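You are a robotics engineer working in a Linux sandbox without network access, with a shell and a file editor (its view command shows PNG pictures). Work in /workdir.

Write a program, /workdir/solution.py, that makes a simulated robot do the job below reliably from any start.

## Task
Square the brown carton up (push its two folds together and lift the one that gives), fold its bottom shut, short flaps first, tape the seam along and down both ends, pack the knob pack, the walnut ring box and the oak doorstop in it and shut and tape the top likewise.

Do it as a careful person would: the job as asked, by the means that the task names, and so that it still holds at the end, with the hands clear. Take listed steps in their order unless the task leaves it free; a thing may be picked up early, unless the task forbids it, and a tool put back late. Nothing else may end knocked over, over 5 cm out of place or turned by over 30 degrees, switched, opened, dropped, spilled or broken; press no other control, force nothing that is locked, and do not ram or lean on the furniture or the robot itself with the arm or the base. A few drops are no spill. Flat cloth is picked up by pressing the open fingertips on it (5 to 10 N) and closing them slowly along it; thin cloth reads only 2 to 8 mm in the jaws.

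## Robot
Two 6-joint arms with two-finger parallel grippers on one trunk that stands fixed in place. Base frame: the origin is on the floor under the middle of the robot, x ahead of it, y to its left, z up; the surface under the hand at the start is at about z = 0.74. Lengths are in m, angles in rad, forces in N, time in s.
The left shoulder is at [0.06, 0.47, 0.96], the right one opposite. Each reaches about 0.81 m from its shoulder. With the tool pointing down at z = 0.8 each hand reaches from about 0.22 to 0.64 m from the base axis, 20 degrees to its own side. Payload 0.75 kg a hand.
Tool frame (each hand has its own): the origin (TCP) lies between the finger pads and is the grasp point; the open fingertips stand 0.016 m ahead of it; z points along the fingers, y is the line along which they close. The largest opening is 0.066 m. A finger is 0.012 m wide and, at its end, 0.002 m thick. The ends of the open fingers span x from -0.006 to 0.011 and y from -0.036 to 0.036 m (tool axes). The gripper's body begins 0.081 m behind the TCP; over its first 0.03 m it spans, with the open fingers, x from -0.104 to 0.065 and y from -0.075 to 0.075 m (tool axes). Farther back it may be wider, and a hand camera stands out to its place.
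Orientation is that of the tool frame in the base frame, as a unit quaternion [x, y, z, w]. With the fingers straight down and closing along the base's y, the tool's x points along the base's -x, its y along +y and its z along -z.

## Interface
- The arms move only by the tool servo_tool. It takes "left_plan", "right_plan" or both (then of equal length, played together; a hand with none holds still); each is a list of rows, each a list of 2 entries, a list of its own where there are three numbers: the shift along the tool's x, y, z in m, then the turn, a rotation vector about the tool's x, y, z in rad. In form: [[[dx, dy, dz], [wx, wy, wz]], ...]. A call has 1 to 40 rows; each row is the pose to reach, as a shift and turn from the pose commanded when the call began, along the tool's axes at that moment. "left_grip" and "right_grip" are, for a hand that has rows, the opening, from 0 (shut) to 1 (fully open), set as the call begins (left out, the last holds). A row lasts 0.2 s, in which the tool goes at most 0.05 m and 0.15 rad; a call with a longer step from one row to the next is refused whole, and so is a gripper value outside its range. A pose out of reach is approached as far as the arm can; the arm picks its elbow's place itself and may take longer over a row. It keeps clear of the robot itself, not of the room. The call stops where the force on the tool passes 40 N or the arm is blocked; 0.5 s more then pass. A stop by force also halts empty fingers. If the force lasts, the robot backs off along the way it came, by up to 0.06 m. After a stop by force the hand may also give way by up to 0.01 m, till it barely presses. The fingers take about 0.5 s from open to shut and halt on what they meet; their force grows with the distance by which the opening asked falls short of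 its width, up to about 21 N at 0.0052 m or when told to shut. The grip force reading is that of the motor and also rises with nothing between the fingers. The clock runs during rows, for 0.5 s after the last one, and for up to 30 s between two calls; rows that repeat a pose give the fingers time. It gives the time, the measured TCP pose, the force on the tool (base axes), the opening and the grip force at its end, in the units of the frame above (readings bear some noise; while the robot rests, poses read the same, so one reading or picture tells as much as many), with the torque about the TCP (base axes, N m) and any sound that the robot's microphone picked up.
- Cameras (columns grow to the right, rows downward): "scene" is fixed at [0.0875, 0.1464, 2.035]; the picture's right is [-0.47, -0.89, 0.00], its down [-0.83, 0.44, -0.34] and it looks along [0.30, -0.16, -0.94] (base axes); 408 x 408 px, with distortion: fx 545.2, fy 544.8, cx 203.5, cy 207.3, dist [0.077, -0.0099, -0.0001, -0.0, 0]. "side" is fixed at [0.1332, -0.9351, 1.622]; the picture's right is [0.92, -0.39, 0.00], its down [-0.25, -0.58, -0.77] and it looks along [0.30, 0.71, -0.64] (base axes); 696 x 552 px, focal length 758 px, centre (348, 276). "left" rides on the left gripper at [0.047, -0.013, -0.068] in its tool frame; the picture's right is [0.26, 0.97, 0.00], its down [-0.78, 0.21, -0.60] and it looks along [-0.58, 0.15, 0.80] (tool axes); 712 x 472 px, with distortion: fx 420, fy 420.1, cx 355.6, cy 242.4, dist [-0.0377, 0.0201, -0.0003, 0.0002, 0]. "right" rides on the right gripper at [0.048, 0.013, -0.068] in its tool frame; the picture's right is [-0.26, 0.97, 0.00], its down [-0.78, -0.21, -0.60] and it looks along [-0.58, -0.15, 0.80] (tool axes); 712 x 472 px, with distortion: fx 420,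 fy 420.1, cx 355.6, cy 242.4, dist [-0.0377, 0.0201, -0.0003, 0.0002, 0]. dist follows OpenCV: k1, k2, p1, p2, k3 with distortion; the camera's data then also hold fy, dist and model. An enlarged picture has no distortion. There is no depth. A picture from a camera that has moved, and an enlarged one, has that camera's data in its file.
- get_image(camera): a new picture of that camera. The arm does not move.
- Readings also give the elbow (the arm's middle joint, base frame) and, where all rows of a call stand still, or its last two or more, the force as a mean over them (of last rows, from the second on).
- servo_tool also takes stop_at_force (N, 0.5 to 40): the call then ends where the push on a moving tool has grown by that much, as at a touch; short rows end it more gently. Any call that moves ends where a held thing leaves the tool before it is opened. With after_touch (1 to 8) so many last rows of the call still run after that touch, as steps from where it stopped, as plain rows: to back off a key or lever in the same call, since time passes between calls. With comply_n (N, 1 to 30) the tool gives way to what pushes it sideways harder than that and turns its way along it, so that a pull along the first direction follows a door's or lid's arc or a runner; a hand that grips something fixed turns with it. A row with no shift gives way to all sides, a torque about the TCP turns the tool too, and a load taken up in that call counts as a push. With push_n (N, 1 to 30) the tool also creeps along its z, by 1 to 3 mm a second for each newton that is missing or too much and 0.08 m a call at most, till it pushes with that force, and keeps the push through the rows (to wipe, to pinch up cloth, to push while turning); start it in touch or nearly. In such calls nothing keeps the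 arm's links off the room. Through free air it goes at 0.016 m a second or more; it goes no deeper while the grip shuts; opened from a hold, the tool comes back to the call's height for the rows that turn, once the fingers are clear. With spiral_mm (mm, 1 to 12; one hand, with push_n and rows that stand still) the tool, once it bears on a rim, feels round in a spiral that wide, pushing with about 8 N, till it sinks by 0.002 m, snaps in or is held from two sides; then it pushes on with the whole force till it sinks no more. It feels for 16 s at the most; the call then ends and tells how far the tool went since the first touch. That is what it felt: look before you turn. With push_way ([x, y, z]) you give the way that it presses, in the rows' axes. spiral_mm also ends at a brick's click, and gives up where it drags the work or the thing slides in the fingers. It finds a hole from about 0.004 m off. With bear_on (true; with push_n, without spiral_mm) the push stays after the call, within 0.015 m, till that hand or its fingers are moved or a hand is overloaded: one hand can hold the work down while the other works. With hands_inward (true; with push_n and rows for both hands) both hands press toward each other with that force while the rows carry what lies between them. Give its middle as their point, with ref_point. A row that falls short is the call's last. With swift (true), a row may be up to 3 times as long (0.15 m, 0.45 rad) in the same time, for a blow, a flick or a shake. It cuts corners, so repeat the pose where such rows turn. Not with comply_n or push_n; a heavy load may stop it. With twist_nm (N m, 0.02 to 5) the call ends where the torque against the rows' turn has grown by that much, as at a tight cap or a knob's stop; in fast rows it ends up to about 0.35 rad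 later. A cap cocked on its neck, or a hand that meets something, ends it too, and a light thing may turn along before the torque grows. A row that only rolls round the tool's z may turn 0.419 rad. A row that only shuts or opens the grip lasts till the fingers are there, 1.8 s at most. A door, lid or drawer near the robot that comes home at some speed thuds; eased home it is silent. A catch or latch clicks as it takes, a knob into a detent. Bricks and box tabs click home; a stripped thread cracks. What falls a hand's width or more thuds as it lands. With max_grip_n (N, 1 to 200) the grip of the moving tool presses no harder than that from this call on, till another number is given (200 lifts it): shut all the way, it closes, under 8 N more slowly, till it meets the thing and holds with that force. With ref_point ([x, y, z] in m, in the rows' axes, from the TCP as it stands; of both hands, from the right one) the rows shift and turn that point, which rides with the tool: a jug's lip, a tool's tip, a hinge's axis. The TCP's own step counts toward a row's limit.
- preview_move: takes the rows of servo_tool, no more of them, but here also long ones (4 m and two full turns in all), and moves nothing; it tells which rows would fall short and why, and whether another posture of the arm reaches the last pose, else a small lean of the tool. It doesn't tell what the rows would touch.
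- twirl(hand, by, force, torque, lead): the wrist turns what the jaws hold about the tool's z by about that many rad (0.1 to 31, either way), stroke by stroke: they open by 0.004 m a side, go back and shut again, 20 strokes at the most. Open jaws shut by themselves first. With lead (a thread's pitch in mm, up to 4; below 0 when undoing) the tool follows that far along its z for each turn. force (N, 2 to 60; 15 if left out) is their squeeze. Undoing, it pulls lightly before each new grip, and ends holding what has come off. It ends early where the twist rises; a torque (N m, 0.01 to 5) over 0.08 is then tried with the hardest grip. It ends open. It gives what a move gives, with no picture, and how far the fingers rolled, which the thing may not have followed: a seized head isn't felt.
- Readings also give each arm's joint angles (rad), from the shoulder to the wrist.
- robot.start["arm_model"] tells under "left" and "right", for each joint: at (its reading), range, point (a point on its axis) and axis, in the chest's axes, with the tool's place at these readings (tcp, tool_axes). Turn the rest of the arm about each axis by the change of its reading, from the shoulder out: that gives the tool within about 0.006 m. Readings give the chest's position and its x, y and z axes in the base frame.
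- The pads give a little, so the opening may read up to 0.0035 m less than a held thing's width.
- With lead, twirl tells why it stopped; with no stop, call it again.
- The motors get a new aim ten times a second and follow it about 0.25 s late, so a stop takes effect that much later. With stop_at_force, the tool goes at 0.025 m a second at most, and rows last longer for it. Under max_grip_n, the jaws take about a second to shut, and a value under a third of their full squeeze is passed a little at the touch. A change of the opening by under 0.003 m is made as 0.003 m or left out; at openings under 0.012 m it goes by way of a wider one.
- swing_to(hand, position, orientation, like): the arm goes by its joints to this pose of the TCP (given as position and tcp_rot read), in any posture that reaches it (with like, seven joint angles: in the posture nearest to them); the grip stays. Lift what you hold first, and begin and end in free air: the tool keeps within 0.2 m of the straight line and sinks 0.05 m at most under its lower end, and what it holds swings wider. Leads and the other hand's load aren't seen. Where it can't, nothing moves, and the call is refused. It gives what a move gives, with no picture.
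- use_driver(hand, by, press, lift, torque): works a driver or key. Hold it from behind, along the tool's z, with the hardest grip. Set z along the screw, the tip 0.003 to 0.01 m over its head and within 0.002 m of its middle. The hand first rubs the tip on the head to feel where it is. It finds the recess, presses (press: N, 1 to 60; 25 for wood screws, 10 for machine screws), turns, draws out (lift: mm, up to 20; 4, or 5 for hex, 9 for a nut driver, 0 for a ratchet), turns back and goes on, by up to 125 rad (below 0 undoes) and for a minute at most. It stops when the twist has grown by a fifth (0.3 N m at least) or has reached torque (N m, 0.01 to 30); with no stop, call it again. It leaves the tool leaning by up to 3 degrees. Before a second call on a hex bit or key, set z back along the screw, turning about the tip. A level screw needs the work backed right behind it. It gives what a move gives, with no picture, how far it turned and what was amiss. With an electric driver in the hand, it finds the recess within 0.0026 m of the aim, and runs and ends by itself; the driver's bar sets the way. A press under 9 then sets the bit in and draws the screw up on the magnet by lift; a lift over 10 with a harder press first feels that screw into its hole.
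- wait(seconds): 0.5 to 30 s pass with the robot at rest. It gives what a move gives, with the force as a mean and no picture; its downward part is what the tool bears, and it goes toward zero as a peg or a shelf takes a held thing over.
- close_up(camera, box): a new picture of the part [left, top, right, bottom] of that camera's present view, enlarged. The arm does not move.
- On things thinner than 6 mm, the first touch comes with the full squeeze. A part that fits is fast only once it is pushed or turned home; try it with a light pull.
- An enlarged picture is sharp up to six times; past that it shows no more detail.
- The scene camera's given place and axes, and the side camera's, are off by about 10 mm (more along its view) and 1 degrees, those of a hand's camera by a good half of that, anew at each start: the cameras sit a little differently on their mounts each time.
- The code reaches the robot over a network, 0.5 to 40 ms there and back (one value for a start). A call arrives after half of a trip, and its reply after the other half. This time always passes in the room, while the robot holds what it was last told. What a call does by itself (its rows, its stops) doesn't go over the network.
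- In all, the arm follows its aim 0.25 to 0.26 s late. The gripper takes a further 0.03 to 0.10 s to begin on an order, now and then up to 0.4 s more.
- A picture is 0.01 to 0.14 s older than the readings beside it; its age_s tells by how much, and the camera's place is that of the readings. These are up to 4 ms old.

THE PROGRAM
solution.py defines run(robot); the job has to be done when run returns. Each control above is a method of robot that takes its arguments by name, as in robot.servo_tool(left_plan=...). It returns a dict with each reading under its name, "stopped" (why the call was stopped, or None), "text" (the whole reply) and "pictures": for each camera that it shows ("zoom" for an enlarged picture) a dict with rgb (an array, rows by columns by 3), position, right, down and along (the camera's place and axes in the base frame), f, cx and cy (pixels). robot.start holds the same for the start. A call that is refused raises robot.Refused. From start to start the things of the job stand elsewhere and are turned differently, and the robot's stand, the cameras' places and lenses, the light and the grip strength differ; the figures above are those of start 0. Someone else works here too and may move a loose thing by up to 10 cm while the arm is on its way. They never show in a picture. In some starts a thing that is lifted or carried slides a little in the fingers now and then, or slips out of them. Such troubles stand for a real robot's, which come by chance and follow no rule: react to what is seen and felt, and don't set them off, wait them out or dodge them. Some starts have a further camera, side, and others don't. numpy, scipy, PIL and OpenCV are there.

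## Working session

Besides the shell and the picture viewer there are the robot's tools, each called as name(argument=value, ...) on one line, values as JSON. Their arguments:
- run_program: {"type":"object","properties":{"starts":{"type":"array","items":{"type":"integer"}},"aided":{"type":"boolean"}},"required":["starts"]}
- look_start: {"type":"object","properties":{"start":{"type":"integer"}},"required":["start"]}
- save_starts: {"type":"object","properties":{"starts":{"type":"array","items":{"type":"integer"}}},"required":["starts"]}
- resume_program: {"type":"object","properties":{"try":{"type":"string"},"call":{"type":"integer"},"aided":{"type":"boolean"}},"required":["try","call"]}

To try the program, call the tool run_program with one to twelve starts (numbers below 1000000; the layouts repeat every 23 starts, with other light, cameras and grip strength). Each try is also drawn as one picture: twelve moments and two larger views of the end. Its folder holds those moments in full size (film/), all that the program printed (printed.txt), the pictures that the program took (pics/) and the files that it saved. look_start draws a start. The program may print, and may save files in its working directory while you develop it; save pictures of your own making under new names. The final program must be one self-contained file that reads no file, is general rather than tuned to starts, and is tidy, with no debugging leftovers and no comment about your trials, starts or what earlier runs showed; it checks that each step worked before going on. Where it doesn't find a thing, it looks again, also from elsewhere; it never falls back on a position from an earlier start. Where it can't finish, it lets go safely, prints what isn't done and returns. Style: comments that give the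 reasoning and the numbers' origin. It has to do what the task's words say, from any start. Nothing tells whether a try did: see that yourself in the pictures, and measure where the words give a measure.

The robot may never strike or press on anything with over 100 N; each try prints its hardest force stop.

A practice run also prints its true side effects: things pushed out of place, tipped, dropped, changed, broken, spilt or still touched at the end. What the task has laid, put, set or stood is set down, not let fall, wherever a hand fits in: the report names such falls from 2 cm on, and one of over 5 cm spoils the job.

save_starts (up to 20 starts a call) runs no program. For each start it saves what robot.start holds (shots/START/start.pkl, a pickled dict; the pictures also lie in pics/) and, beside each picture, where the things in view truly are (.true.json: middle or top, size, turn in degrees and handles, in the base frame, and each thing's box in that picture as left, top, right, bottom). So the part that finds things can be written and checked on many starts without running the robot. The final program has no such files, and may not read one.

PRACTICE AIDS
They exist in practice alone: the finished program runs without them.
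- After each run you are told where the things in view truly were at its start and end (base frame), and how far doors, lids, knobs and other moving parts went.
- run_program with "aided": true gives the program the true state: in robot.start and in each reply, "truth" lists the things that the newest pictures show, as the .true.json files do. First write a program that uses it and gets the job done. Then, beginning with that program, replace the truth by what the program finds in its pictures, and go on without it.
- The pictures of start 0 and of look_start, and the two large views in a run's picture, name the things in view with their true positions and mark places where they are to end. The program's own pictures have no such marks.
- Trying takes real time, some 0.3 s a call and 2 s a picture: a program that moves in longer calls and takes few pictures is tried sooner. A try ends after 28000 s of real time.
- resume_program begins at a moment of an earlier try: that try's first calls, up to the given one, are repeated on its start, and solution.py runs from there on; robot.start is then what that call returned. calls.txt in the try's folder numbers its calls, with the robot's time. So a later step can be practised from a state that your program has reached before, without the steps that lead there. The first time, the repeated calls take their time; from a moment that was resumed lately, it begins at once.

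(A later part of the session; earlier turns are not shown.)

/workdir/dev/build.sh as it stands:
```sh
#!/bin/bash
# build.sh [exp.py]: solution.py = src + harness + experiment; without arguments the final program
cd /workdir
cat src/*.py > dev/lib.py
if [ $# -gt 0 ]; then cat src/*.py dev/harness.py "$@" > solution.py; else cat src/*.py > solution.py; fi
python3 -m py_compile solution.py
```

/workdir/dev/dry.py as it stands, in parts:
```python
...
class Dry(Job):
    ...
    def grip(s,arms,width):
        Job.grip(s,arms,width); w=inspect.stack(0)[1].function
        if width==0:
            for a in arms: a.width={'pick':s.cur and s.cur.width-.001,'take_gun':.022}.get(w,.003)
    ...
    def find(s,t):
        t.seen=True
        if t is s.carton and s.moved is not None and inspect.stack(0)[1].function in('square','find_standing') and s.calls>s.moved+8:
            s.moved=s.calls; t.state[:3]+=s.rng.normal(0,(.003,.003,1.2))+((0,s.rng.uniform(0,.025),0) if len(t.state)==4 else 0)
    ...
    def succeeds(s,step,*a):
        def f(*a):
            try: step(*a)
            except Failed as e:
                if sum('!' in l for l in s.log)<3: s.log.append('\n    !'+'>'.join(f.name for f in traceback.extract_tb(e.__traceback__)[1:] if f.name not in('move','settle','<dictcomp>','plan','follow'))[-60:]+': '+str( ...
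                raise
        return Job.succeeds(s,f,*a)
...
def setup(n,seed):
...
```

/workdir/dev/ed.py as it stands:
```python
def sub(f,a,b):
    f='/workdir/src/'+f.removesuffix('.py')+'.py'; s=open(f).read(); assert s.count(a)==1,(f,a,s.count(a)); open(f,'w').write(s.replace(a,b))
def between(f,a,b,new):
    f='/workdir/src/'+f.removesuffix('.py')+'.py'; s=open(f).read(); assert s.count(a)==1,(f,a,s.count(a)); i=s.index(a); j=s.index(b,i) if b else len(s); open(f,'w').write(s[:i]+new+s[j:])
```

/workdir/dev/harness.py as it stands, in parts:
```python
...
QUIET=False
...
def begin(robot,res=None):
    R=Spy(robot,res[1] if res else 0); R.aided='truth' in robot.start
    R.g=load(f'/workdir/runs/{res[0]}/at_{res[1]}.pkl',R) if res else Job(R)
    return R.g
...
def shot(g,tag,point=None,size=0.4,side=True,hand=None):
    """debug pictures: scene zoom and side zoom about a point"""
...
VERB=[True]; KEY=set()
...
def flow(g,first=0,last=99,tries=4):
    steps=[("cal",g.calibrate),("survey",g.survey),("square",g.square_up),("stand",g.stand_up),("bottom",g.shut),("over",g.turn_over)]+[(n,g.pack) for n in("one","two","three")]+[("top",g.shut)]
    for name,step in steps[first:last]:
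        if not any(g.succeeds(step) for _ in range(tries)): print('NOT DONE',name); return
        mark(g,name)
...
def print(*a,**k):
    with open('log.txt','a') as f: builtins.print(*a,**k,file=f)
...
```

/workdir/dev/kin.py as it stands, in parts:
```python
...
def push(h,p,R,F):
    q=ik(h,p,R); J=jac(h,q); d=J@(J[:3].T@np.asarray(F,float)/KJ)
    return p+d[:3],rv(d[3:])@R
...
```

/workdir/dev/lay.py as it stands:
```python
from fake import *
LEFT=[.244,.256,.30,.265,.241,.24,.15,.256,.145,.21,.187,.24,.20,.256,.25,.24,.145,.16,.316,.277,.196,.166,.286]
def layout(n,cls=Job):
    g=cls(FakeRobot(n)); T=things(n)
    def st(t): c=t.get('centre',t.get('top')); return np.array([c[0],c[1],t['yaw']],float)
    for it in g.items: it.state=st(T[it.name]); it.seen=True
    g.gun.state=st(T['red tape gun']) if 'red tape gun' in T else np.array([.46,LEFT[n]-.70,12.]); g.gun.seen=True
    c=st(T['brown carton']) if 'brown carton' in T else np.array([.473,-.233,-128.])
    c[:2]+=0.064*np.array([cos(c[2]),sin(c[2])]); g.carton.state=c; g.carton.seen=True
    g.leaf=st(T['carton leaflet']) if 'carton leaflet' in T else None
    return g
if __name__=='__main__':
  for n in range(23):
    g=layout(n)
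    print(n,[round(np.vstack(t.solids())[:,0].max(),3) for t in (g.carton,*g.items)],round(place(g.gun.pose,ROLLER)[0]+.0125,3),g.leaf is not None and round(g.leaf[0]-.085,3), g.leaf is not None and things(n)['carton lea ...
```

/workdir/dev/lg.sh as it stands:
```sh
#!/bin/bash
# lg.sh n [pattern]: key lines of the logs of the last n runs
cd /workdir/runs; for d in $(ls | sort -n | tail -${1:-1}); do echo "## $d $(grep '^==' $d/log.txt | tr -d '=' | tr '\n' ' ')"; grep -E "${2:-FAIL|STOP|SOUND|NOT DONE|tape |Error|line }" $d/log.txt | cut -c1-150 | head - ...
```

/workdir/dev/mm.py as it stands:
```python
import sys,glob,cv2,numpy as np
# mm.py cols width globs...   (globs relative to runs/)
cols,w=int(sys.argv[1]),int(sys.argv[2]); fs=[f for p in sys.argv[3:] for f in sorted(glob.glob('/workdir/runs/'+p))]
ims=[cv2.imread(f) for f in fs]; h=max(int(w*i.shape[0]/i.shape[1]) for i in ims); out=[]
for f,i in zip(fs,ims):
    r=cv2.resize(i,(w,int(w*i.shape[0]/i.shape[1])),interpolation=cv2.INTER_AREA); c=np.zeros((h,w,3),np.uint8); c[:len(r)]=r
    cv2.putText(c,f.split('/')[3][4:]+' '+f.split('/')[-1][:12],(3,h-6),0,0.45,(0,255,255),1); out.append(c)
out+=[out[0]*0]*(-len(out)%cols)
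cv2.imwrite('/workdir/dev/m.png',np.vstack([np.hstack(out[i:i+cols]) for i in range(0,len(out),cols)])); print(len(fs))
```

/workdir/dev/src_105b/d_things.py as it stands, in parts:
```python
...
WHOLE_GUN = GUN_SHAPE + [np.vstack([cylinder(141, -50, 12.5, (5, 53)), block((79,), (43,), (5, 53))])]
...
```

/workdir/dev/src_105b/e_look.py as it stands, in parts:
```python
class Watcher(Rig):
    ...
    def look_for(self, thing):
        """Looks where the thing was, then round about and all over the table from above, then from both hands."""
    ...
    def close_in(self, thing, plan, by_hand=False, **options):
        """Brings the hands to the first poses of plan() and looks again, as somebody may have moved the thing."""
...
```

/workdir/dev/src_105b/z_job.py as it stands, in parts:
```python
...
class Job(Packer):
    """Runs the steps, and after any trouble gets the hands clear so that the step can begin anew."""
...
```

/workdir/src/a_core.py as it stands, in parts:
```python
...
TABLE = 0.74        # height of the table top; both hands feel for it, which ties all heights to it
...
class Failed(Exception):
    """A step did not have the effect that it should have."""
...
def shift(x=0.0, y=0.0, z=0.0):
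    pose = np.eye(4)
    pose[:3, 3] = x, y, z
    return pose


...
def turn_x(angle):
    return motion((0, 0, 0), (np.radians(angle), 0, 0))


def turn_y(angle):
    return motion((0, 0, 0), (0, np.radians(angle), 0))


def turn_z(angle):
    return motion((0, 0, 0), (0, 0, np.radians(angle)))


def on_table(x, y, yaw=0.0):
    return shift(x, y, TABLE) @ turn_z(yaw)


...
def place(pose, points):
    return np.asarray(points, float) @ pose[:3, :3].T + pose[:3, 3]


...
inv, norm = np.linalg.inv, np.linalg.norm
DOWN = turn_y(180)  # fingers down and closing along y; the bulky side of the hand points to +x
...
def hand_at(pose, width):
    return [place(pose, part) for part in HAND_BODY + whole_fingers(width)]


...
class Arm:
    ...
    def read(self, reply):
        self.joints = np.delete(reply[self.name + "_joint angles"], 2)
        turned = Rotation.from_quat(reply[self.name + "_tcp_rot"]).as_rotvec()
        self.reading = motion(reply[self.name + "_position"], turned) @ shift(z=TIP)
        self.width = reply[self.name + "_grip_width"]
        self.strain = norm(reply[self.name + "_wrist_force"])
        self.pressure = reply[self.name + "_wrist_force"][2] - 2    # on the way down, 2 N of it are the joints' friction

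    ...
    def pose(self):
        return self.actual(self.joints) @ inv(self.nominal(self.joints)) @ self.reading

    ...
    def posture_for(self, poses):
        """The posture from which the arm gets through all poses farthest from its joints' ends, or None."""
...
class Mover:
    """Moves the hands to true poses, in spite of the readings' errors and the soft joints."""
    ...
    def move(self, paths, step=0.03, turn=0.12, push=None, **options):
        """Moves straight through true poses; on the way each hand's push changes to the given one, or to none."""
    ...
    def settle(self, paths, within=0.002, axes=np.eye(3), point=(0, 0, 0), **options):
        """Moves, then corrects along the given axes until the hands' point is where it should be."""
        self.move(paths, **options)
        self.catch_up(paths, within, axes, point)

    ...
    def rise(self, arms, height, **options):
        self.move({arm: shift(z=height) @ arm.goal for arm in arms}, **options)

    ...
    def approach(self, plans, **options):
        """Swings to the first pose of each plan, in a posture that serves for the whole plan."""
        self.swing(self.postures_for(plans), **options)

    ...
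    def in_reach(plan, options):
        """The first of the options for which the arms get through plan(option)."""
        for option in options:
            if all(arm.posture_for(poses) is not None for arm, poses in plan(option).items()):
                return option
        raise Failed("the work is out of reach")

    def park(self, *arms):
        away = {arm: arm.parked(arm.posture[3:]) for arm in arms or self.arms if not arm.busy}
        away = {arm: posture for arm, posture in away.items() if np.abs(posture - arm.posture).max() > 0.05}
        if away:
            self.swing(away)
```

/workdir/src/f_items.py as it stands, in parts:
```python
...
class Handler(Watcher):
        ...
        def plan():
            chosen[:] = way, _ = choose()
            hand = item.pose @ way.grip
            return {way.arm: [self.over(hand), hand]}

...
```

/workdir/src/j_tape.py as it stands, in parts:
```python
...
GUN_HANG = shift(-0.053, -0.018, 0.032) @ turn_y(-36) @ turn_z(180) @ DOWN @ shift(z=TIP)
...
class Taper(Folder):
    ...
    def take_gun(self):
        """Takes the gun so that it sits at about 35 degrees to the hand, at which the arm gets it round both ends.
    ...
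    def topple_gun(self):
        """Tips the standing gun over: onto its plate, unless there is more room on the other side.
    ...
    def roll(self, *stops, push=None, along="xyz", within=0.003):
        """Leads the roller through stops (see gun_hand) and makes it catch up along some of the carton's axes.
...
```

```bash
cd /workdir/dev; cat > stand.py <<'EOF'
def gun_truth(g,tag):
    R=g.robot; u=R.T['red tape gun']
    print(R.n,tag,'GUN',np.int32(np.array(u['centre'])*1e3),'yaw',u['yaw'],'tilt',u.get('tilt'),'age',R.n-u['n']); return u
_d5=Job.debug
def _dbg5(s,*a):
    if isinstance(a[0],str) and a[0] in('hung','rocked'): gun_truth(s,a[0])
    else: _d5(s,*a)
Job.debug=_dbg5
def told(name):
    f=getattr(Job,name)
    def w(s): f(s); shot(s,name,(.43,-.45,.77),0.6,side=False); gun_truth(s,name)
    setattr(Job,name,w)
told('turn_gun_over'); told('topple_gun')
Job.find_standing=lambda s:None
FAR=[0]
_ir=Mover.in_reach
def _dir(plan,options):
    if sys._getframe(2).f_code.co_name in('turn_gun_over','close_in'):
        options=list(options)
        if isinstance(options[0],tuple) and len(options[0])==3 and np.ndim(options[0][1])==2: options=[o for o in options if o[0]>=FAR[0]]
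    return _ir(plan,options)
Mover.in_reach=staticmethod(_dir)
def stand_pose(g,psis):
    arm=g.right
    for psi in psis:
        G=shift(.45,-.47,TABLE+.095)@turn_z(psi)@turn_y(45)@turn_x(-90)@shift(z=-.029); h=G@g.held
        if arm.posture_for([shift(z=.1)@h,h,h@shift(z=-.07)]) is not None: return h
    raise Failed('no stand pose')
@guarded
def run(robot):
    global QUIET,TURNING_PLACE; QUIET=True; VERB[0]=False
    g=begin(robot); R=g.robot; flow(g,0,2); arm=g.right; g.gun_home=g.gun.pose
    seed=int(R.start['left_position'][0]*1e4); TP=TURNING_PLACE
    for k in range(3):
        def drop():
            g.find(g.gun); g.take_gun(); h=stand_pose(g,np.roll((30,60,90,120,0),seed+k))
            g.approach({arm:[shift(z=.1)@h,h,h@shift(z=-.07)]}); g.settle({arm:h},.004); gun_truth(g,'before')
            g.grip([arm],.066); g.move({arm:h@shift(z=-.07)}); g.rise([arm],.1); g.park(); shot(g,'dropped',(.43,-.45,.77),0.6,side=False); gun_truth(g,'after')
        if not g.succeeds(drop): continue
        if k==1 and g.look_for(g.standing_gun):
            TURNING_PLACE=g.standing_gun.pose@shift(y=.2)
            g.succeeds(g.topple_gun); TURNING_PLACE=TP; FAR[0]=(.6,1)[seed%2]
        if not any(g.succeeds(g.tidy_gun) for _ in range(2)): print('LOST'); return
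        gun_truth(g,'tidied')
EOF
cd ..; dev/build.sh dev/stand.py; cd dev; cat > t14.py <<'EOF'
from dry import *
g=setup(0,0); arm=g.right; arm.errors[:]=0; g.held=GUN_HANG; g.gun_home=on_table(.45,-.45,10)
for psi in (0,30,60,90,120):
    G=shift(.45,-.47,TABLE+.095)@turn_z(psi)@turn_y(45)@turn_x(-90)@shift(z=-.029); h=G@g.held
    o=np.vstack(hand_at(h,.066)); print(psi,arm.posture_for([shift(z=.1)@h,h,h@shift(z=-.07)]),o.min(0).round(2),place(G,np.vstack(WHOLE_GUN)).min(0).round(3))
class Stop(Exception): pass
def ci(thing,plan,**k):
    plan(); raise Stop
g.close_in=ci
ir=Mover.in_reach; last=[0]
def dir_(plan,options): last[0]=o=ir(plan,options); return o
g.in_reach=dir_
rng=np.random.default_rng(0)
def tryit(f):
    try: f()
    except Stop: return last[0]
    except Failed: return None
for st in [(.6,-.284,-77),(.626,-.476,-75),(.342,-.492,108),(.427,-.54,-155),(.437,-.571,-157)]+[(rng.uniform(.33,.6),rng.uniform(-.6,-.25),rng.uniform(-180,180)) for _ in range(25)]:
    g.fallen_gun.state[:]=g.standing_gun.state[:]=st; a=tryit(g.turn_gun_over); b=tryit(g.topple_gun)
    print(np.round(st,2),a and (a[0],a[2]),b)
EOF
OMP_NUM_THREADS=1 timeout 500 python3 t14.py
```

```text
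0 [ 0.528  0.1    2.131  1.946 -1.352 -0.049] [ 0.28 -0.48  0.84] [ 0.347 -0.496  0.748]
30 [ 0.392 -0.177  2.467  1.533 -0.845 -0.083] [ 0.23 -0.54  0.84] [ 0.356 -0.535  0.748]
60 [-0.057 -0.307  2.589 -0.026 -0.282  0.912] [ 0.22 -0.6   0.84] [ 0.387 -0.565  0.748]
90 [-0.446 -0.121  2.407  1.636  0.812 -1.275] [ 0.25 -0.64  0.84] [ 0.426 -0.573  0.748]
120 [-0.528  0.161  2.046  1.242  1.287 -1.259] [ 0.31 -0.69  0.84] [ 0.355 -0.564  0.748]
[  0.6   -0.28 -77.  ] (0.6, 0) None
[  0.63  -0.48 -75.  ] (0.6, 0) None
[  0.34  -0.49 108.  ] (0, 180) -90
[   0.43   -0.54 -155.  ] (0, 0) -90
[   0.44   -0.57 -157.  ] (0, 0) -90
[   0.5    -0.51 -165.25] (0, 0) -90
[  0.33  -0.32 148.59] (0, 180) -90
[ 0.49 -0.34 15.7 ] (0, 0) -90
[   0.58   -0.31 -179.01] (1, 180) -90
[ 0.56 -0.59 82.68] (0, 180) None
[ 0.38 -0.3  14.93] (0, 0) -90
[   0.41   -0.45 -169.8 ] (0, 0) -90
[ 0.36 -0.37 52.99] (0, 0) -90
[  0.5   -0.47 179.  ] (0, 180) -90
[ 0.59 -0.36 54.17] (0.3, 0) None
[   0.52   -0.46 -131.37] (0, 0) -90
[  0.52  -0.42 -68.31] (0, 0) None
[  0.46  -0.29 156.26] (0, 180) -90
[  0.43  -0.4  -64.13] (0, 0) -90
[  0.49  -0.48 -39.02] (0, 0) -90
[ 0.57 -0.52 44.35] (0, 0) None
[  0.35  -0.31 103.36] (0, 180) -90
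[   0.39   -0.29 -158.92] (0, 180) -90
[  0.42  -0.55 -17.88] (0, 0) -90
[   0.55   -0.52 -161.27] (0.3, 0) -90
[   0.44   -0.53 -147.33] (0, 0) -90
[ 0.49 -0.5  61.92] (0, 180) None
[  0.38  -0.27 -48.56] (0, 0) -90
[  0.36  -0.38 153.78] (0, 180) -90
[ 0.45 -0.27 -0.04] (0, 0) -90
```

```bash
cd /workdir/dev; cat > ed_h.py <<'EOF'
from ed import *
between('j_tape.py','    def topple_gun(self):','        arm = self.right\n        self.close_in(self.standing_gun','''    def topple_gun(self):
        """Tips the standing gun over: onto its plate, unless there is more room or reach for the other way.

        Pushed level, it would only slide, so the fingertips stroke up the side of its roll as they push.
        """
        def way(option):
            (side, spin), pose = option, self.standing_gun.pose
            stroke = [(0.065, 0.15), (0.055, 0.05), (0.03, 0.055), (0.01, 0.08), (-0.02, 0.1), (-0.06, 0.105), (-0.04, 0.18)]
            return {arm: [pose @ shift(0.03, side * across, up) @ turn_x(-side * 25) @ turn_z(side * spin) @ DOWN
                          for across, up in stroke]}

        def plan():
            sides = (1, -1) if place(inv(self.standing_gun.pose), TURNING_PLACE[:3, 3])[1] < 0.08 else (-1, 1)
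            return way(self.in_reach(way, itertools.product(sides, (-90, 90))))

''')
EOF
PYTHONPATH=. python3 ed_h.py; cd ..; dev/build.sh dev/stand.py; cd dev; OMP_NUM_THREADS=1 timeout 500 python3 t14.py | grep -c None
```

```text
0
```

run_program(starts=[64,69,71,72,73,74], aided=true)

```text
start 64: the program ran to its end; ended at 579 s after 278 calls; force stops 0; side effects: none; picture: runs/106_start64/film.png
truly, at the start (base frame, m): brown carton middle [0.341, -0.097, 0.742], turned -21.0 degrees; knob pack middle [0.433, 0.049, 0.756], turned 142.0 degrees; brown carton inside top [0.326, -0.136, 0.808], turned -21.0 degrees; walnut ring box middle [0.32, 0.132, 0.759], turned 68.0 degrees; oak doorstop middle [0.469, 0.224, 0.757], turned -31.0 degrees; brown carton back bottom flap middle [0.433, -0.22, 0.75], turned to 0.0 degrees (shut 90.0, open 0.0); brown carton front bottom flap middle [0.312, -0.173, 0.742], turned to 0.0 degrees (shut 90.0, open 0.0); brown carton left bottom flap middle [0.285, -0.158, 0.748], turned to 0.0 degrees (shut 90.0, open 0.0); brown carton back wall middle [0.462, -0.145, 0.75], turned to 178.0 degrees (shut 90.0, open 0.0); brown carton right bottom flap middle [0.462, -0.228, 0.744], turned to -0.0 degrees (shut 90.0, open 0.0); brown carton left wall middle [0.313, -0.086, 0.748], turned to 2.0 degrees (shut 90.0, open 0.0); red tape gun middle [0.423, -0.367, 0.769], turned 3.0 degrees; brown carton back top flap middle [0.492, -0.069, 0.75], turned to 0.0 degrees (shut 90.0, open 0.0); brown carton front top flap middle [0.371, -0.021, 0.742], turned to 0.0 degrees (shut 90.0, open 0.0); brown carton left top flap middle [0.342, -0.014, 0.748], turned to 0.0 degrees (shut 90.0, open 0.0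); carton leaflet middle [0.71, -0.093, 0.873], turned -87.0 degrees
truly, at the end (base frame, m): brown carton middle [0.341, -0.097, 0.742], turned -21.0 degrees; knob pack middle [0.433, 0.049, 0.756], turned 142.0 degrees; brown carton inside top [0.326, -0.136, 0.808], turned -21.0 degrees; walnut ring box middle [0.32, 0.132, 0.759], turned 68.0 degrees; oak doorstop middle [0.469, 0.224, 0.757], turned -31.0 degrees; red tape gun middle [0.451, -0.455, 0.827], turned 31.0 degrees
truly, parts that move: brown carton back bottom flap turns from 90 (shut) to 0 (open) degrees: 0 at the start, 0 to 0 on the way, 0 at the end; brown carton front bottom flap turns from 90 (shut) to 0 (open) degrees: 0 at the start, 0 to 0 on the way, 0 at the end; brown carton left bottom flap turns from 90 (shut) to 0 (open) degrees: 0 at the start, 0 to 0 on the way, 0 at the end; brown carton back wall turns from 90 (shut) to 0 (open) degrees: 178 at the start, 178 to 178 on the way, 178 at the end; brown carton right bottom flap turns from 90 (shut) to 0 (open) degrees: -0 at the start, -0 to -0 on the way, -0 at the end; brown carton left wall turns from 90 (shut) to 0 (open) degrees: 2 at the start, 2 to 2 on the way, 2 at the end; brown carton back top flap turns from 90 (shut) to 0 (open) degrees: 0 at the start, 0 to 0 on the way, 0 at the end; brown carton front top flap turns from 90 (shut) to 0 (open) degrees: 0 at the start, 0 to 0 on the way, 0 at the end

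start 69: the program ran to its end; ended at 505 s after 259 calls; force stops 0; side effects: none; picture: runs/106_start69/film.png
truly, at the start (base frame, m): knob pack middle [0.325, 0.195, 0.756], turned -173.0 degrees; brown carton inside top [0.39, -0.154, 0.808], turned -2.0 degrees; walnut ring box middle [0.596, 0.178, 0.759], turned -127.0 degrees; oak doorstop middle [0.393, 0.102, 0.757], turned 30.0 degrees; brown carton left top flap middle [0.364, -0.033, 0.748], turned to 0.0 degrees (shut 90.0, open 0.0); brown carton left wall middle [0.361, -0.111, 0.748], turned to 2.0 degrees (shut 90.0, open 0.0); brown carton left bottom flap middle [0.359, -0.188, 0.748], turned to 0.0 degrees (shut 90.0, open 0.0); brown carton front top flap middle [0.394, -0.03, 0.742], turned to 0.0 degrees (shut 90.0, open 0.0); brown carton front bottom flap middle [0.388, -0.193, 0.742], turned to 0.0 degrees (shut 90.0, open 0.0); brown carton back top flap middle [0.524, -0.035, 0.75], turned to 0.0 degrees (shut 90.0, open 0.0); brown carton back wall middle [0.521, -0.116, 0.75], turned to 178.0 degrees (shut 90.0, open 0.0); brown carton back bottom flap middle [0.518, -0.197, 0.75], turned to 0.0 degrees (shut 90.0, open 0.0)
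truly, at the end (base frame, m): brown carton middle [0.391, -0.112, 0.742], turned -2.0 degrees; knob pack middle [0.325, 0.195, 0.756], turned -173.0 degrees; brown carton inside top [0.39, -0.154, 0.808], turned -2.0 degrees; walnut ring box middle [0.596, 0.178, 0.759], turned -127.0 degrees; oak doorstop middle [0.393, 0.102, 0.757], turned 30.0 degrees; red tape gun middle [0.433, -0.463, 0.827], turned 89.0 degrees
truly, parts that move: brown carton left top flap turns from 90 (shut) to 0 (open) degrees: 0 at the start, 0 to 0 on the way, 0 at the end; brown carton left wall turns from 90 (shut) to 0 (open) degrees: 2 at the start, 2 to 2 on the way, 2 at the end; brown carton left bottom flap turns from 90 (shut) to 0 (open) degrees: 0 at the start, 0 to 0 on the way, 0 at the end; brown carton front top flap turns from 90 (shut) to 0 (open) degrees: 0 at the start, 0 to 0 on the way, 0 at the end; brown carton front bottom flap turns from 90 (shut) to 0 (open) degrees: 0 at the start, 0 to 0 on the way, 0 at the end; brown carton back top flap turns from 90 (shut) to 0 (open) degrees: 0 at the start, 0 to 0 on the way, 0 at the end; brown carton back wall turns from 90 (shut) to 0 (open) degrees: 178 at the start, 178 to 178 on the way, 178 at the end; brown carton back bottom flap turns from 90 (shut) to 0 (open) degrees: 0 at the start, 0 to 0 on the way, 0 at the end

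start 71: the program ran to its end; ended at 521 s after 255 calls; force stops 0; side effects: none; picture: runs/106_start71/film.png
truly, at the start (base frame, m): brown carton middle [0.352, -0.09, 0.742], turned -94.0 degrees; knob pack middle [0.533, 0.064, 0.756], turned 8.0 degrees; brown carton inside top [0.31, -0.087, 0.808], turned -94.0 degrees; walnut ring box middle [0.395, 0.084, 0.759], turned -30.0 degrees; oak doorstop middle [0.358, 0.196, 0.757], turned 122.0 degrees; brown carton back wall middle [0.343, -0.219, 0.75], turned to 178.0 degrees (shut 90.0, open 0.0); brown carton back top flap middle [0.424, -0.225, 0.75], turned to 0.0 degrees (shut 90.0, open 0.0); brown carton front top flap middle [0.433, -0.096, 0.742], turned to 0.0 degrees (shut 90.0, open 0.0); brown carton back bottom flap middle [0.261, -0.214, 0.75], turned to 0.0 degrees (shut 90.0, open 0.0); brown carton left wall middle [0.354, -0.06, 0.748], turned to 2.0 degrees (shut 90.0, open 0.0); brown carton left top flap middle [0.431, -0.065, 0.748], turned to 0.0 degrees (shut 90.0, open 0.0); brown carton front bottom flap middle [0.271, -0.084, 0.742], turned to 0.0 degrees (shut 90.0, open 0.0); brown carton left bottom flap middle [0.277, -0.054, 0.748], turned to 0.0 degrees (shut 90.0, open 0.0); red tape gun middle [0.414, -0.452, 0.769], turned 17.0 degrees; carton leaflet middle [0.709, -0.167, 0.873], turned -90.0 degrees; drawer leaflet middle [0.711, 0.3, 0.873], turned 90.0 degrees
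truly, at the end (base frame, m): brown carton middle [0.352, -0.09, 0.742], turned -94.0 degrees; knob pack middle [0.533, 0.064, 0.756], turned 8.0 degrees; brown carton inside top [0.31, -0.087, 0.808], turned -94.0 degrees; walnut ring box middle [0.311, 0.118, 0.759], turned -30.0 degrees; oak doorstop middle [0.358, 0.196, 0.757], turned 122.0 degrees; red tape gun middle [0.433, -0.469, 0.827], turned 120.0 degrees
truly, parts that move: brown carton back wall turns from 90 (shut) to 0 (open) degrees: 178 at the start, 178 to 178 on the way, 178 at the end; brown carton back top flap turns from 90 (shut) to 0 (open) degrees: 0 at the start, 0 to 0 on the way, 0 at the end; brown carton front top flap turns from 90 (shut) to 0 (open) degrees: 0 at the start, 0 to 0 on the way, 0 at the end; brown carton back bottom flap turns from 90 (shut) to 0 (open) degrees: 0 at the start, 0 to 0 on the way, 0 at the end; brown carton left wall turns from 90 (shut) to 0 (open) degrees: 2 at the start, 2 to 2 on the way, 2 at the end; brown carton left top flap turns from 90 (shut) to 0 (open) degrees: 0 at the start, 0 to 0 on the way, 0 at the end; brown carton front bottom flap turns from 90 (shut) to 0 (open) degrees: 0 at the start, 0 to 0 on the way, 0 at the end; brown carton left bottom flap turns from 90 (shut) to 0 (open) degrees: 0 at the start, 0 to 0 on the way, 0 at the end

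start 72: the program ran to its end; ended at 514 s after 258 calls; force stops 0; side effects: parcel gun on the floor; picture: runs/106_start72/film.png
truly, at the start (base frame, m): brown carton middle [0.499, -0.115, 0.742], turned -101.0 degrees; knob pack middle [0.5, 0.044, 0.756], turned -12.0 degrees; brown carton inside top [0.458, -0.107, 0.808], turned -101.0 degrees; walnut ring box middle [0.314, 0.145, 0.759], turned -36.0 degrees; oak doorstop middle [0.473, 0.191, 0.757], turned 162.0 degrees; brown carton back bottom flap middle [0.394, -0.227, 0.75], turned to 0.0 degrees (shut 90.0, open 0.0); brown carton back wall middle [0.474, -0.242, 0.75], turned to 178.0 degrees (shut 90.0, open 0.0); brown carton front bottom flap middle [0.42, -0.099, 0.742], turned to 0.0 degrees (shut 90.0, open 0.0); brown carton left bottom flap middle [0.429, -0.07, 0.748], turned to 0.0 degrees (shut 90.0, open 0.0); brown carton back top flap middle [0.554, -0.258, 0.75], turned to 0.0 degrees (shut 90.0, open 0.0); brown carton left wall middle [0.505, -0.086, 0.748], turned to 2.0 degrees (shut 90.0, open 0.0); red tape gun middle [0.467, -0.42, 0.769], turned 6.0 degrees; brown carton front top flap middle [0.579, -0.131, 0.742], turned to 0.0 degrees (shut 90.0, open 0.0); brown carton left top flap middle [0.581, -0.101, 0.748], turned to 0.0 degrees (shut 90.0, open 0.0); carton leaflet middle [0.761, -0.153, 0.873], turned -92.0 degrees
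truly, at the end (base frame, m): brown carton middle [0.499, -0.115, 0.742], turned -101.0 degrees; knob pack middle [0.5, 0.044, 0.756], turned -12.0 degrees; brown carton inside top [0.458, -0.107, 0.808], turned -101.0 degrees; walnut ring box middle [0.314, 0.145, 0.759], turned -36.0 degrees; oak doorstop middle [0.473, 0.191, 0.757], turned 162.0 degrees
truly, parts that move: brown carton back bottom flap turns from 90 (shut) to 0 (open) degrees: 0 at the start, 0 to 0 on the way, 0 at the end; brown carton back wall turns from 90 (shut) to 0 (open) degrees: 178 at the start, 178 to 178 on the way, 178 at the end; brown carton front bottom flap turns from 90 (shut) to 0 (open) degrees: 0 at the start, 0 to 0 on the way, -0 at the end; brown carton left bottom flap turns from 90 (shut) to 0 (open) degrees: 0 at the start, 0 to 0 on the way, 0 at the end; brown carton back top flap turns from 90 (shut) to 0 (open) degrees: 0 at the start, 0 to 0 on the way, 0 at the end; brown carton left wall turns from 90 (shut) to 0 (open) degrees: 2 at the start, 2 to 2 on the way, 2 at the end; brown carton front top flap turns from 90 (shut) to 0 (open) degrees: 0 at the start, 0 to 0 on the way, -0 at the end; brown carton left top flap turns from 90 (shut) to 0 (open) degrees: 0 at the start, 0 to 0 on the way, 0 at the end

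start 73: the program ran to its end; ended at 530 s after 264 calls; force stops 0; side effects: parcel gun on the floor; picture: runs/106_start73/film.png
truly, at the start (base frame, m): brown carton middle [0.466, -0.102, 0.742], turned -105.0 degrees; knob pack middle [0.434, 0.086, 0.756], turned 160.0 degrees; brown carton inside top [0.426, -0.091, 0.808], turned -105.0 degrees; walnut ring box middle [0.313, -0.013, 0.759], turned -89.0 degrees; oak doorstop middle [0.51, 0.171, 0.757], turned 7.0 degrees; brown carton back bottom flap middle [0.354, -0.206, 0.75], turned to 0.0 degrees (shut 90.0, open 0.0); brown carton back wall middle [0.432, -0.227, 0.75], turned to 178.0 degrees (shut 90.0, open 0.0); brown carton right bottom flap middle [0.35, -0.236, 0.744], turned to -0.0 degrees (shut 90.0, open 0.0); brown carton right wall middle [0.424, -0.256, 0.744], turned to 2.0 degrees (shut 90.0, open 0.0); brown carton front bottom flap middle [0.388, -0.08, 0.742], turned to 0.0 degrees (shut 90.0, open 0.0); brown carton back top flap middle [0.511, -0.249, 0.75], turned to 0.0 degrees (shut 90.0, open 0.0); brown carton left bottom flap middle [0.4, -0.052, 0.748], turned to 0.0 degrees (shut 90.0, open 0.0); brown carton right top flap middle [0.499, -0.277, 0.744], turned to -0.0 degrees (shut 90.0, open 0.0); brown carton left wall middle [0.474, -0.073, 0.748], turned to 2.0 degrees (shut 90.0, open 0.0); brown carton front top flap middle [0.545, -0.123, 0.742], turned to 0.0 degrees (shut 90.0, open 0.0); brown carton left top flap middle [0.549, -0.093, 0.748], turned to 0.0 degrees (shut 90.0, open 0.0)
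truly, at the end (base frame, m): brown carton middle [0.466, -0.102, 0.742], turned -105.0 degrees; knob pack middle [0.434, 0.086, 0.756], turned 160.0 degrees; brown carton inside top [0.426, -0.091, 0.808], turned -105.0 degrees; walnut ring box middle [0.313, -0.013, 0.759], turned -89.0 degrees; oak doorstop middle [0.51, 0.171, 0.757], turned 7.0 degrees
truly, parts that move: brown carton back bottom flap turns from 90 (shut) to 0 (open) degrees: 0 at the start, 0 to 0 on the way, 0 at the end; brown carton back wall turns from 90 (shut) to 0 (open) degrees: 178 at the start, 178 to 178 on the way, 178 at the end; brown carton right bottom flap turns from 90 (shut) to 0 (open) degrees: -0 at the start, -0 to -0 on the way, 0 at the end; brown carton right wall turns from 90 (shut) to 0 (open) degrees: 2 at the start, 2 to 2 on the way, 2 at the end; brown carton front bottom flap turns from 90 (shut) to 0 (open) degrees: 0 at the start, 0 to 0 on the way, 0 at the end; brown carton back top flap turns from 90 (shut) to 0 (open) degrees: 0 at the start, 0 to 0 on the way, 0 at the end; brown carton left bottom flap turns from 90 (shut) to 0 (open) degrees: 0 at the start, 0 to 0 on the way, 0 at the end; brown carton right top flap turns from 90 (shut) to 0 (open) degrees: -0 at the start, -0 to -0 on the way, 0 at the end

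start 74: the program ran to its end; ended at 509 s after 254 calls; force stops 0; side effects: none; picture: runs/106_start74/film.png
truly, at the start (base frame, m): brown carton middle [0.408, -0.118, 0.742], turned -118.0 degrees; knob pack middle [0.563, 0.187, 0.756], turned -176.0 degrees; brown carton inside top [0.371, -0.098, 0.808], turned -118.0 degrees; walnut ring box middle [0.391, 0.209, 0.759], turned -65.0 degrees; oak doorstop middle [0.446, 0.09, 0.757], turned 39.0 degrees; brown carton back bottom flap middle [0.275, -0.194, 0.75], turned to 0.0 degrees (shut 90.0, open 0.0); brown carton front bottom flap middle [0.336, -0.079, 0.742], turned to 0.0 degrees (shut 90.0, open 0.0); brown carton left bottom flap middle [0.354, -0.055, 0.748], turned to 0.0 degrees (shut 90.0, open 0.0); brown carton right bottom flap middle [0.264, -0.222, 0.744], turned to -0.0 degrees (shut 90.0, open 0.0); brown carton back wall middle [0.346, -0.232, 0.75], turned to 178.0 degrees (shut 90.0, open 0.0); brown carton left wall middle [0.422, -0.092, 0.748], turned to 2.0 degrees (shut 90.0, open 0.0); brown carton left top flap middle [0.49, -0.129, 0.748], turned to 0.0 degrees (shut 90.0, open 0.0); brown carton back top flap middle [0.418, -0.271, 0.75], turned to 0.0 degrees (shut 90.0, open 0.0); brown carton front top flap middle [0.479, -0.157, 0.742], turned to 0.0 degrees (shut 90.0, open 0.0)
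truly, at the end (base frame, m): brown carton middle [0.408, -0.118, 0.742], turned -118.0 degrees; knob pack middle [0.563, 0.187, 0.756], turned -176.0 degrees; brown carton inside top [0.371, -0.098, 0.808], turned -118.0 degrees; walnut ring box middle [0.391, 0.209, 0.759], turned -65.0 degrees; oak doorstop middle [0.446, 0.09, 0.757], turned 39.0 degrees; red tape gun middle [0.451, -0.515, 0.827], turned -18.0 degrees; brown carton right bottom flap middle [0.264, -0.222, 0.744], turned to -0.0 degrees (shut 90.0, open 0.0)
truly, parts that move: brown carton back bottom flap turns from 90 (shut) to 0 (open) degrees: 0 at the start, 0 to 0 on the way, 0 at the end; brown carton front bottom flap turns from 90 (shut) to 0 (open) degrees: 0 at the start, 0 to 0 on the way, 0 at the end; brown carton left bottom flap turns from 90 (shut) to 0 (open) degrees: 0 at the start, 0 to 0 on the way, 0 at the end; brown carton right bottom flap turns from 90 (shut) to 0 (open) degrees: -0 at the start, -0 to -0 on the way, -0 at the end; brown carton back wall turns from 90 (shut) to 0 (open) degrees: 178 at the start, 178 to 178 on the way, 178 at the end; brown carton left wall turns from 90 (shut) to 0 (open) degrees: 2 at the start, 2 to 2 on the way, 2 at the end; brown carton left top flap turns from 90 (shut) to 0 (open) degrees: 0 at the start, 0 to 0 on the way, 0 at the end; brown carton back top flap turns from 90 (shut) to 0 (open) degrees: 0 at the start, 0 to 0 on the way, 0 at the end
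```

```bash
cd /workdir; dev/lg.sh 6 "FAIL|STOP|SOUND|LOST|Error|line |GUN" 8; python3 dev/mm.py 3 420 '106_start*/shot_1[3-4]*' > /dev/null
```

```text
## 106_start64  cal 54  survey 107 
129 before GUN [ 452 -462  828] yaw 36.0 tilt 87 age 0
134 after GUN [ 451 -455  827] yaw 31.0 tilt 90 age 2
192 FAIL tidy_gun>find_gun>find : the tape gun is not to be seen
273 FAIL tidy_gun>find_gun>w>topple_gun>close_in>find : the tape gun is not to be seen
LOST
## 106_start69  cal 55  survey 109 
133 before GUN [ 438 -469  829] yaw 92.0 tilt 88 age 0
138 after GUN [ 433 -463  827] yaw 89.0 tilt 90 age 0
194 FAIL tidy_gun>find_gun>find : the tape gun is not to be seen
254 FAIL tidy_gun>find_gun>find : the tape gun is not to be seen
LOST
## 106_start71  cal 58  survey 111 
129 before GUN [ 440 -474  836] yaw 121.0 tilt 89 age 0
134 after GUN [ 433 -469  827] yaw 120.0 tilt 90 age 0
190 FAIL tidy_gun>find_gun>find : the tape gun is not to be seen
250 FAIL tidy_gun>find_gun>find : the tape gun is not to be seen
LOST
## 106_start72  cal 52  survey 110 
132 before GUN [ 445 -467  831] yaw 96.0 tilt 86 age 0
137 after GUN [ 421 -606  727] yaw -90.0 tilt 84 age 2
193 FAIL tidy_gun>find_gun>find : the tape gun is not to be seen
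253 FAIL tidy_gun>find_gun>find : the tape gun is not to be seen
LOST
## 106_start73  cal 56  survey 118 
138 before GUN [ 469 -459  837] yaw 94.0 tilt 102 age 0
143 after GUN [ 484 -564  770] yaw 125.0 tilt 113 age 3
199 FAIL tidy_gun>find_gun>find : the tape gun is not to be seen
259 FAIL tidy_gun>find_gun>find : the tape gun is not to be seen
LOST
## 106_start74  cal 52  survey 105 
126 before GUN [ 450 -493  837] yaw -32.0 tilt 106 age 0
131 after GUN [ 451 -515  827] yaw -18.0 tilt 90 age 2
189 FAIL tidy_gun>find_gun>find : the tape gun is not to be seen
249 FAIL tidy_gun>find_gun>find : the tape gun is not to be seen
LOST
```

View /workdir/dev/m.png

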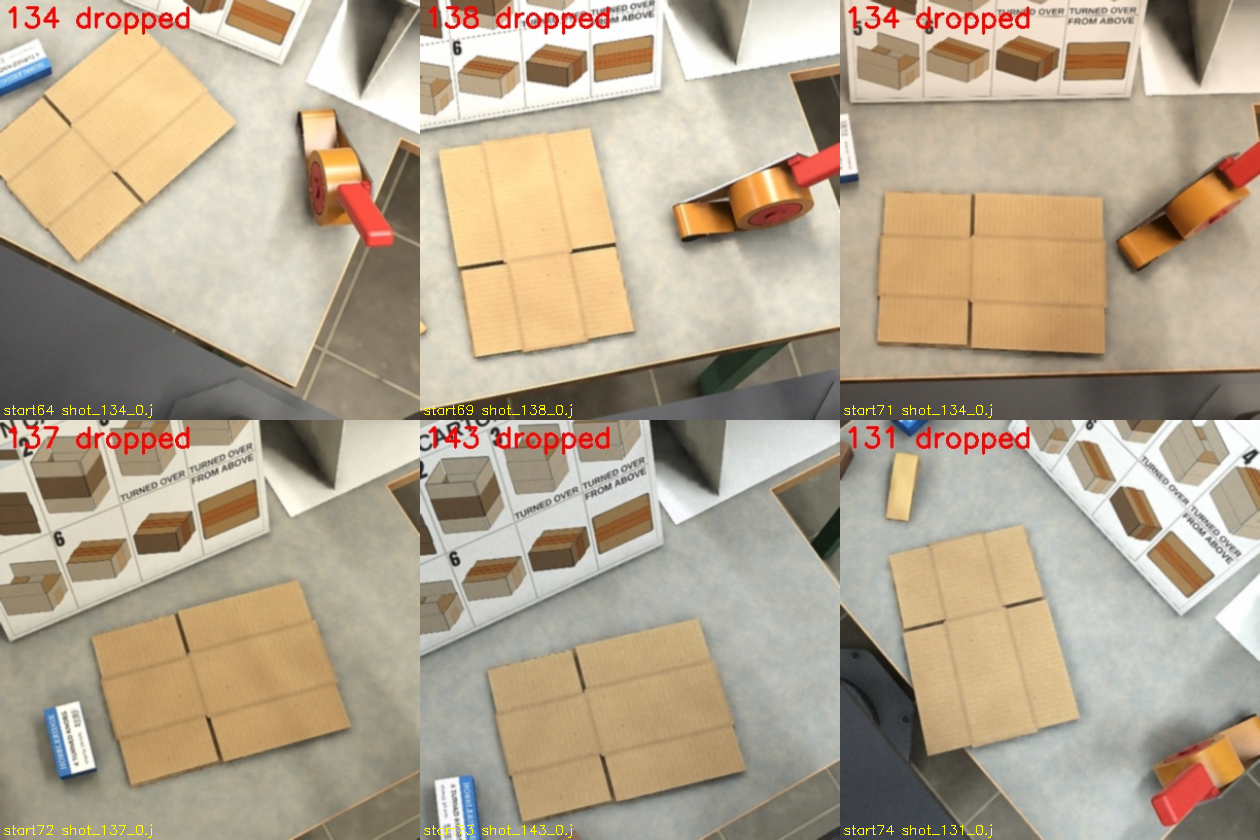

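```bash
cd /workdir/dev; python3 - <<'EOF'
s=open('stand.py').read()
s=s.replace("G=shift(.45,-.47,TABLE+.095)@turn_z(psi)@turn_y(45)@turn_x(-90)@shift(z=-.029); h=G@g.held","G=shift(.45,-.42,TABLE+.078)@turn_z(psi)@turn_y(8)@turn_x(-90)@shift(z=-.029); h=G@g.held\n        if np.vstack(hand_at(h,.066))[:,2].min()<TABLE+.012: continue")
s=s.replace("np.roll((30,60,90,120,0),seed+k)","np.roll((130,150,170),seed+k)").replace("h@shift(z=-.07)","h@shift(z=-.04)")
s=s.replace("g.grip([arm],.066); g.move({arm:h@shift(z=-.04)}); g.rise([arm],.1)","g.grip([arm],.066); g.move({arm:h@shift(z=-.06)},step=.01); g.rise([arm],.12)")
s=s.replace("        if k==1 and","        if R.T['red tape gun']['centre'][2]>.8 or R.T['red tape gun']['centre'][2]<.75: return\n        if k==1 and")
open('stand.py','w').write(s)
EOF
cat > t15.py <<'EOF'
from dry import *
g=setup(0,0); arm=g.right; arm.errors[:]=0; g.held=GUN_HANG; g.gun_home=on_table(.45,-.45,10)
for psi in range(-40,200,10):
    G=shift(.45,-.42,TABLE+.078)@turn_z(psi)@turn_y(8)@turn_x(-90)@shift(z=-.029); h=G@g.held
    o=np.vstack(hand_at(h,.066)); print(psi,arm.posture_for([shift(z=.1)@h,h,h@shift(z=-.06)]),o.min(0).round(3),o.max(0).round(2),place(G,np.vstack(WHOLE_GUN)).min(0).round(3))
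EOF
OMP_NUM_THREADS=1 timeout 500 python3 t15.py
```

```text
-40 [ 0.655  0.685  1.592 -0.985  2.04  -2.373] [ 0.295 -0.406  0.768] [ 0.49 -0.17  0.93] [ 0.325 -0.541  0.75 ]
-30 [ 0.698  0.599  1.767 -1.063  1.912 -2.345] [ 0.268 -0.412  0.768] [ 0.47 -0.17  0.93] [ 0.312 -0.52   0.75 ]
-20 [ 0.734  0.515  1.938 -1.156  1.79  -2.306] [ 0.243 -0.419  0.768] [ 0.45 -0.18  0.93] [ 0.304 -0.497  0.75 ]
-10 [ 0.757  0.434  2.105 -1.269  1.675 -2.258] [ 0.225 -0.426  0.768] [ 0.43 -0.2   0.93] [ 0.3   -0.471  0.75 ]
0 [ 0.765  0.357  2.265 -1.408  1.569 -2.198] [ 0.213 -0.433  0.768] [ 0.42 -0.22  0.93] [ 0.3   -0.446  0.75 ]
10 [ 0.748  0.284  2.417 -1.582  1.475 -2.125] [ 0.209 -0.449  0.768] [ 0.42 -0.25  0.93] [ 0.301 -0.463  0.75 ]
20 [ 0.695  0.219  2.557 -1.803  1.396 -2.041] [ 0.202 -0.484  0.768] [ 0.43 -0.28  0.93] [ 0.305 -0.487  0.75 ]
30 [ 0.589  0.164  2.677 -2.087  1.334 -1.945] [ 0.193 -0.518  0.768] [ 0.43 -0.32  0.93] [ 0.313 -0.509  0.75 ]
40 [ 0.416  0.124  2.766 -2.448  1.293 -1.844] [ 0.191 -0.549  0.768] [ 0.43 -0.36  0.93] [ 0.326 -0.529  0.75 ]
50 [ 0.179  0.107  2.806 -2.876  1.268 -1.744] [ 0.197 -0.575  0.768] [ 0.44 -0.38  0.93] [ 0.343 -0.545  0.75 ]
60 [-0.071  0.114  2.789  2.962  1.254 -1.642] [ 0.204 -0.602  0.768] [ 0.44 -0.4   0.93] [ 0.363 -0.558  0.75 ]
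70 [-0.273  0.145  2.718  2.564  1.253 -1.533] [ 0.213 -0.627  0.768] [ 0.45 -0.42  0.93] [ 0.385 -0.566  0.75 ]
80 [-0.404  0.195  2.609  2.238  1.272 -1.419] [ 0.23  -0.645  0.768] [ 0.46 -0.44  0.93] [ 0.409 -0.57   0.75 ]
90 [-0.476  0.257  2.476  1.977  1.313 -1.309] [ 0.253 -0.657  0.768] [ 0.46 -0.45  0.93] [ 0.426 -0.57   0.75 ]
100 [-0.506  0.327  2.328  1.77   1.374 -1.206] [ 0.281 -0.661  0.768] [ 0.48 -0.45  0.93] [ 0.399 -0.569  0.75 ]
110 [-0.508  0.403  2.17   1.603  1.453 -1.114] [ 0.314 -0.668  0.768] [ 0.51 -0.44  0.93] [ 0.373 -0.565  0.75 ]
120 [-0.49   0.482  2.006  1.468  1.546 -1.032] [ 0.35  -0.677  0.768] [ 0.55 -0.44  0.93] [ 0.35  -0.557  0.75 ]
130 [-0.459  0.565  1.837  1.36   1.65  -0.961] [ 0.39  -0.679  0.768] [ 0.58 -0.44  0.93] [ 0.329 -0.544  0.75 ]
140 [-0.418  0.65   1.664  1.274  1.764 -0.899] [ 0.412 -0.673  0.768] [ 0.61 -0.43  0.93] [ 0.313 -0.527  0.75 ]
150 [-0.371  0.737  1.486  1.206  1.886 -0.844] [ 0.432 -0.666  0.768] [ 0.63 -0.43  0.93] [ 0.3   -0.507  0.75 ]
160 [-0.318  0.828  1.303  1.155  2.014 -0.792] [ 0.45  -0.657  0.768] [ 0.66 -0.42  0.93] [ 0.292 -0.485  0.75 ]
170 None [ 0.468 -0.64   0.768] [ 0.68 -0.41  0.93] [ 0.289 -0.461  0.75 ]
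180 None [ 0.477 -0.617  0.768] [ 0.69 -0.41  0.93] [ 0.291 -0.444  0.75 ]
190 None [ 0.476 -0.589  0.768] [ 0.69 -0.39  0.93] [ 0.289 -0.471  0.75 ]
```

```bash
cd /workdir; sed -i 's/np.roll((130,150,170),seed+k)/np.roll((125,135,115),seed+k)/' dev/stand.py; dev/build.sh dev/stand.py
```

```text
(no output)
```

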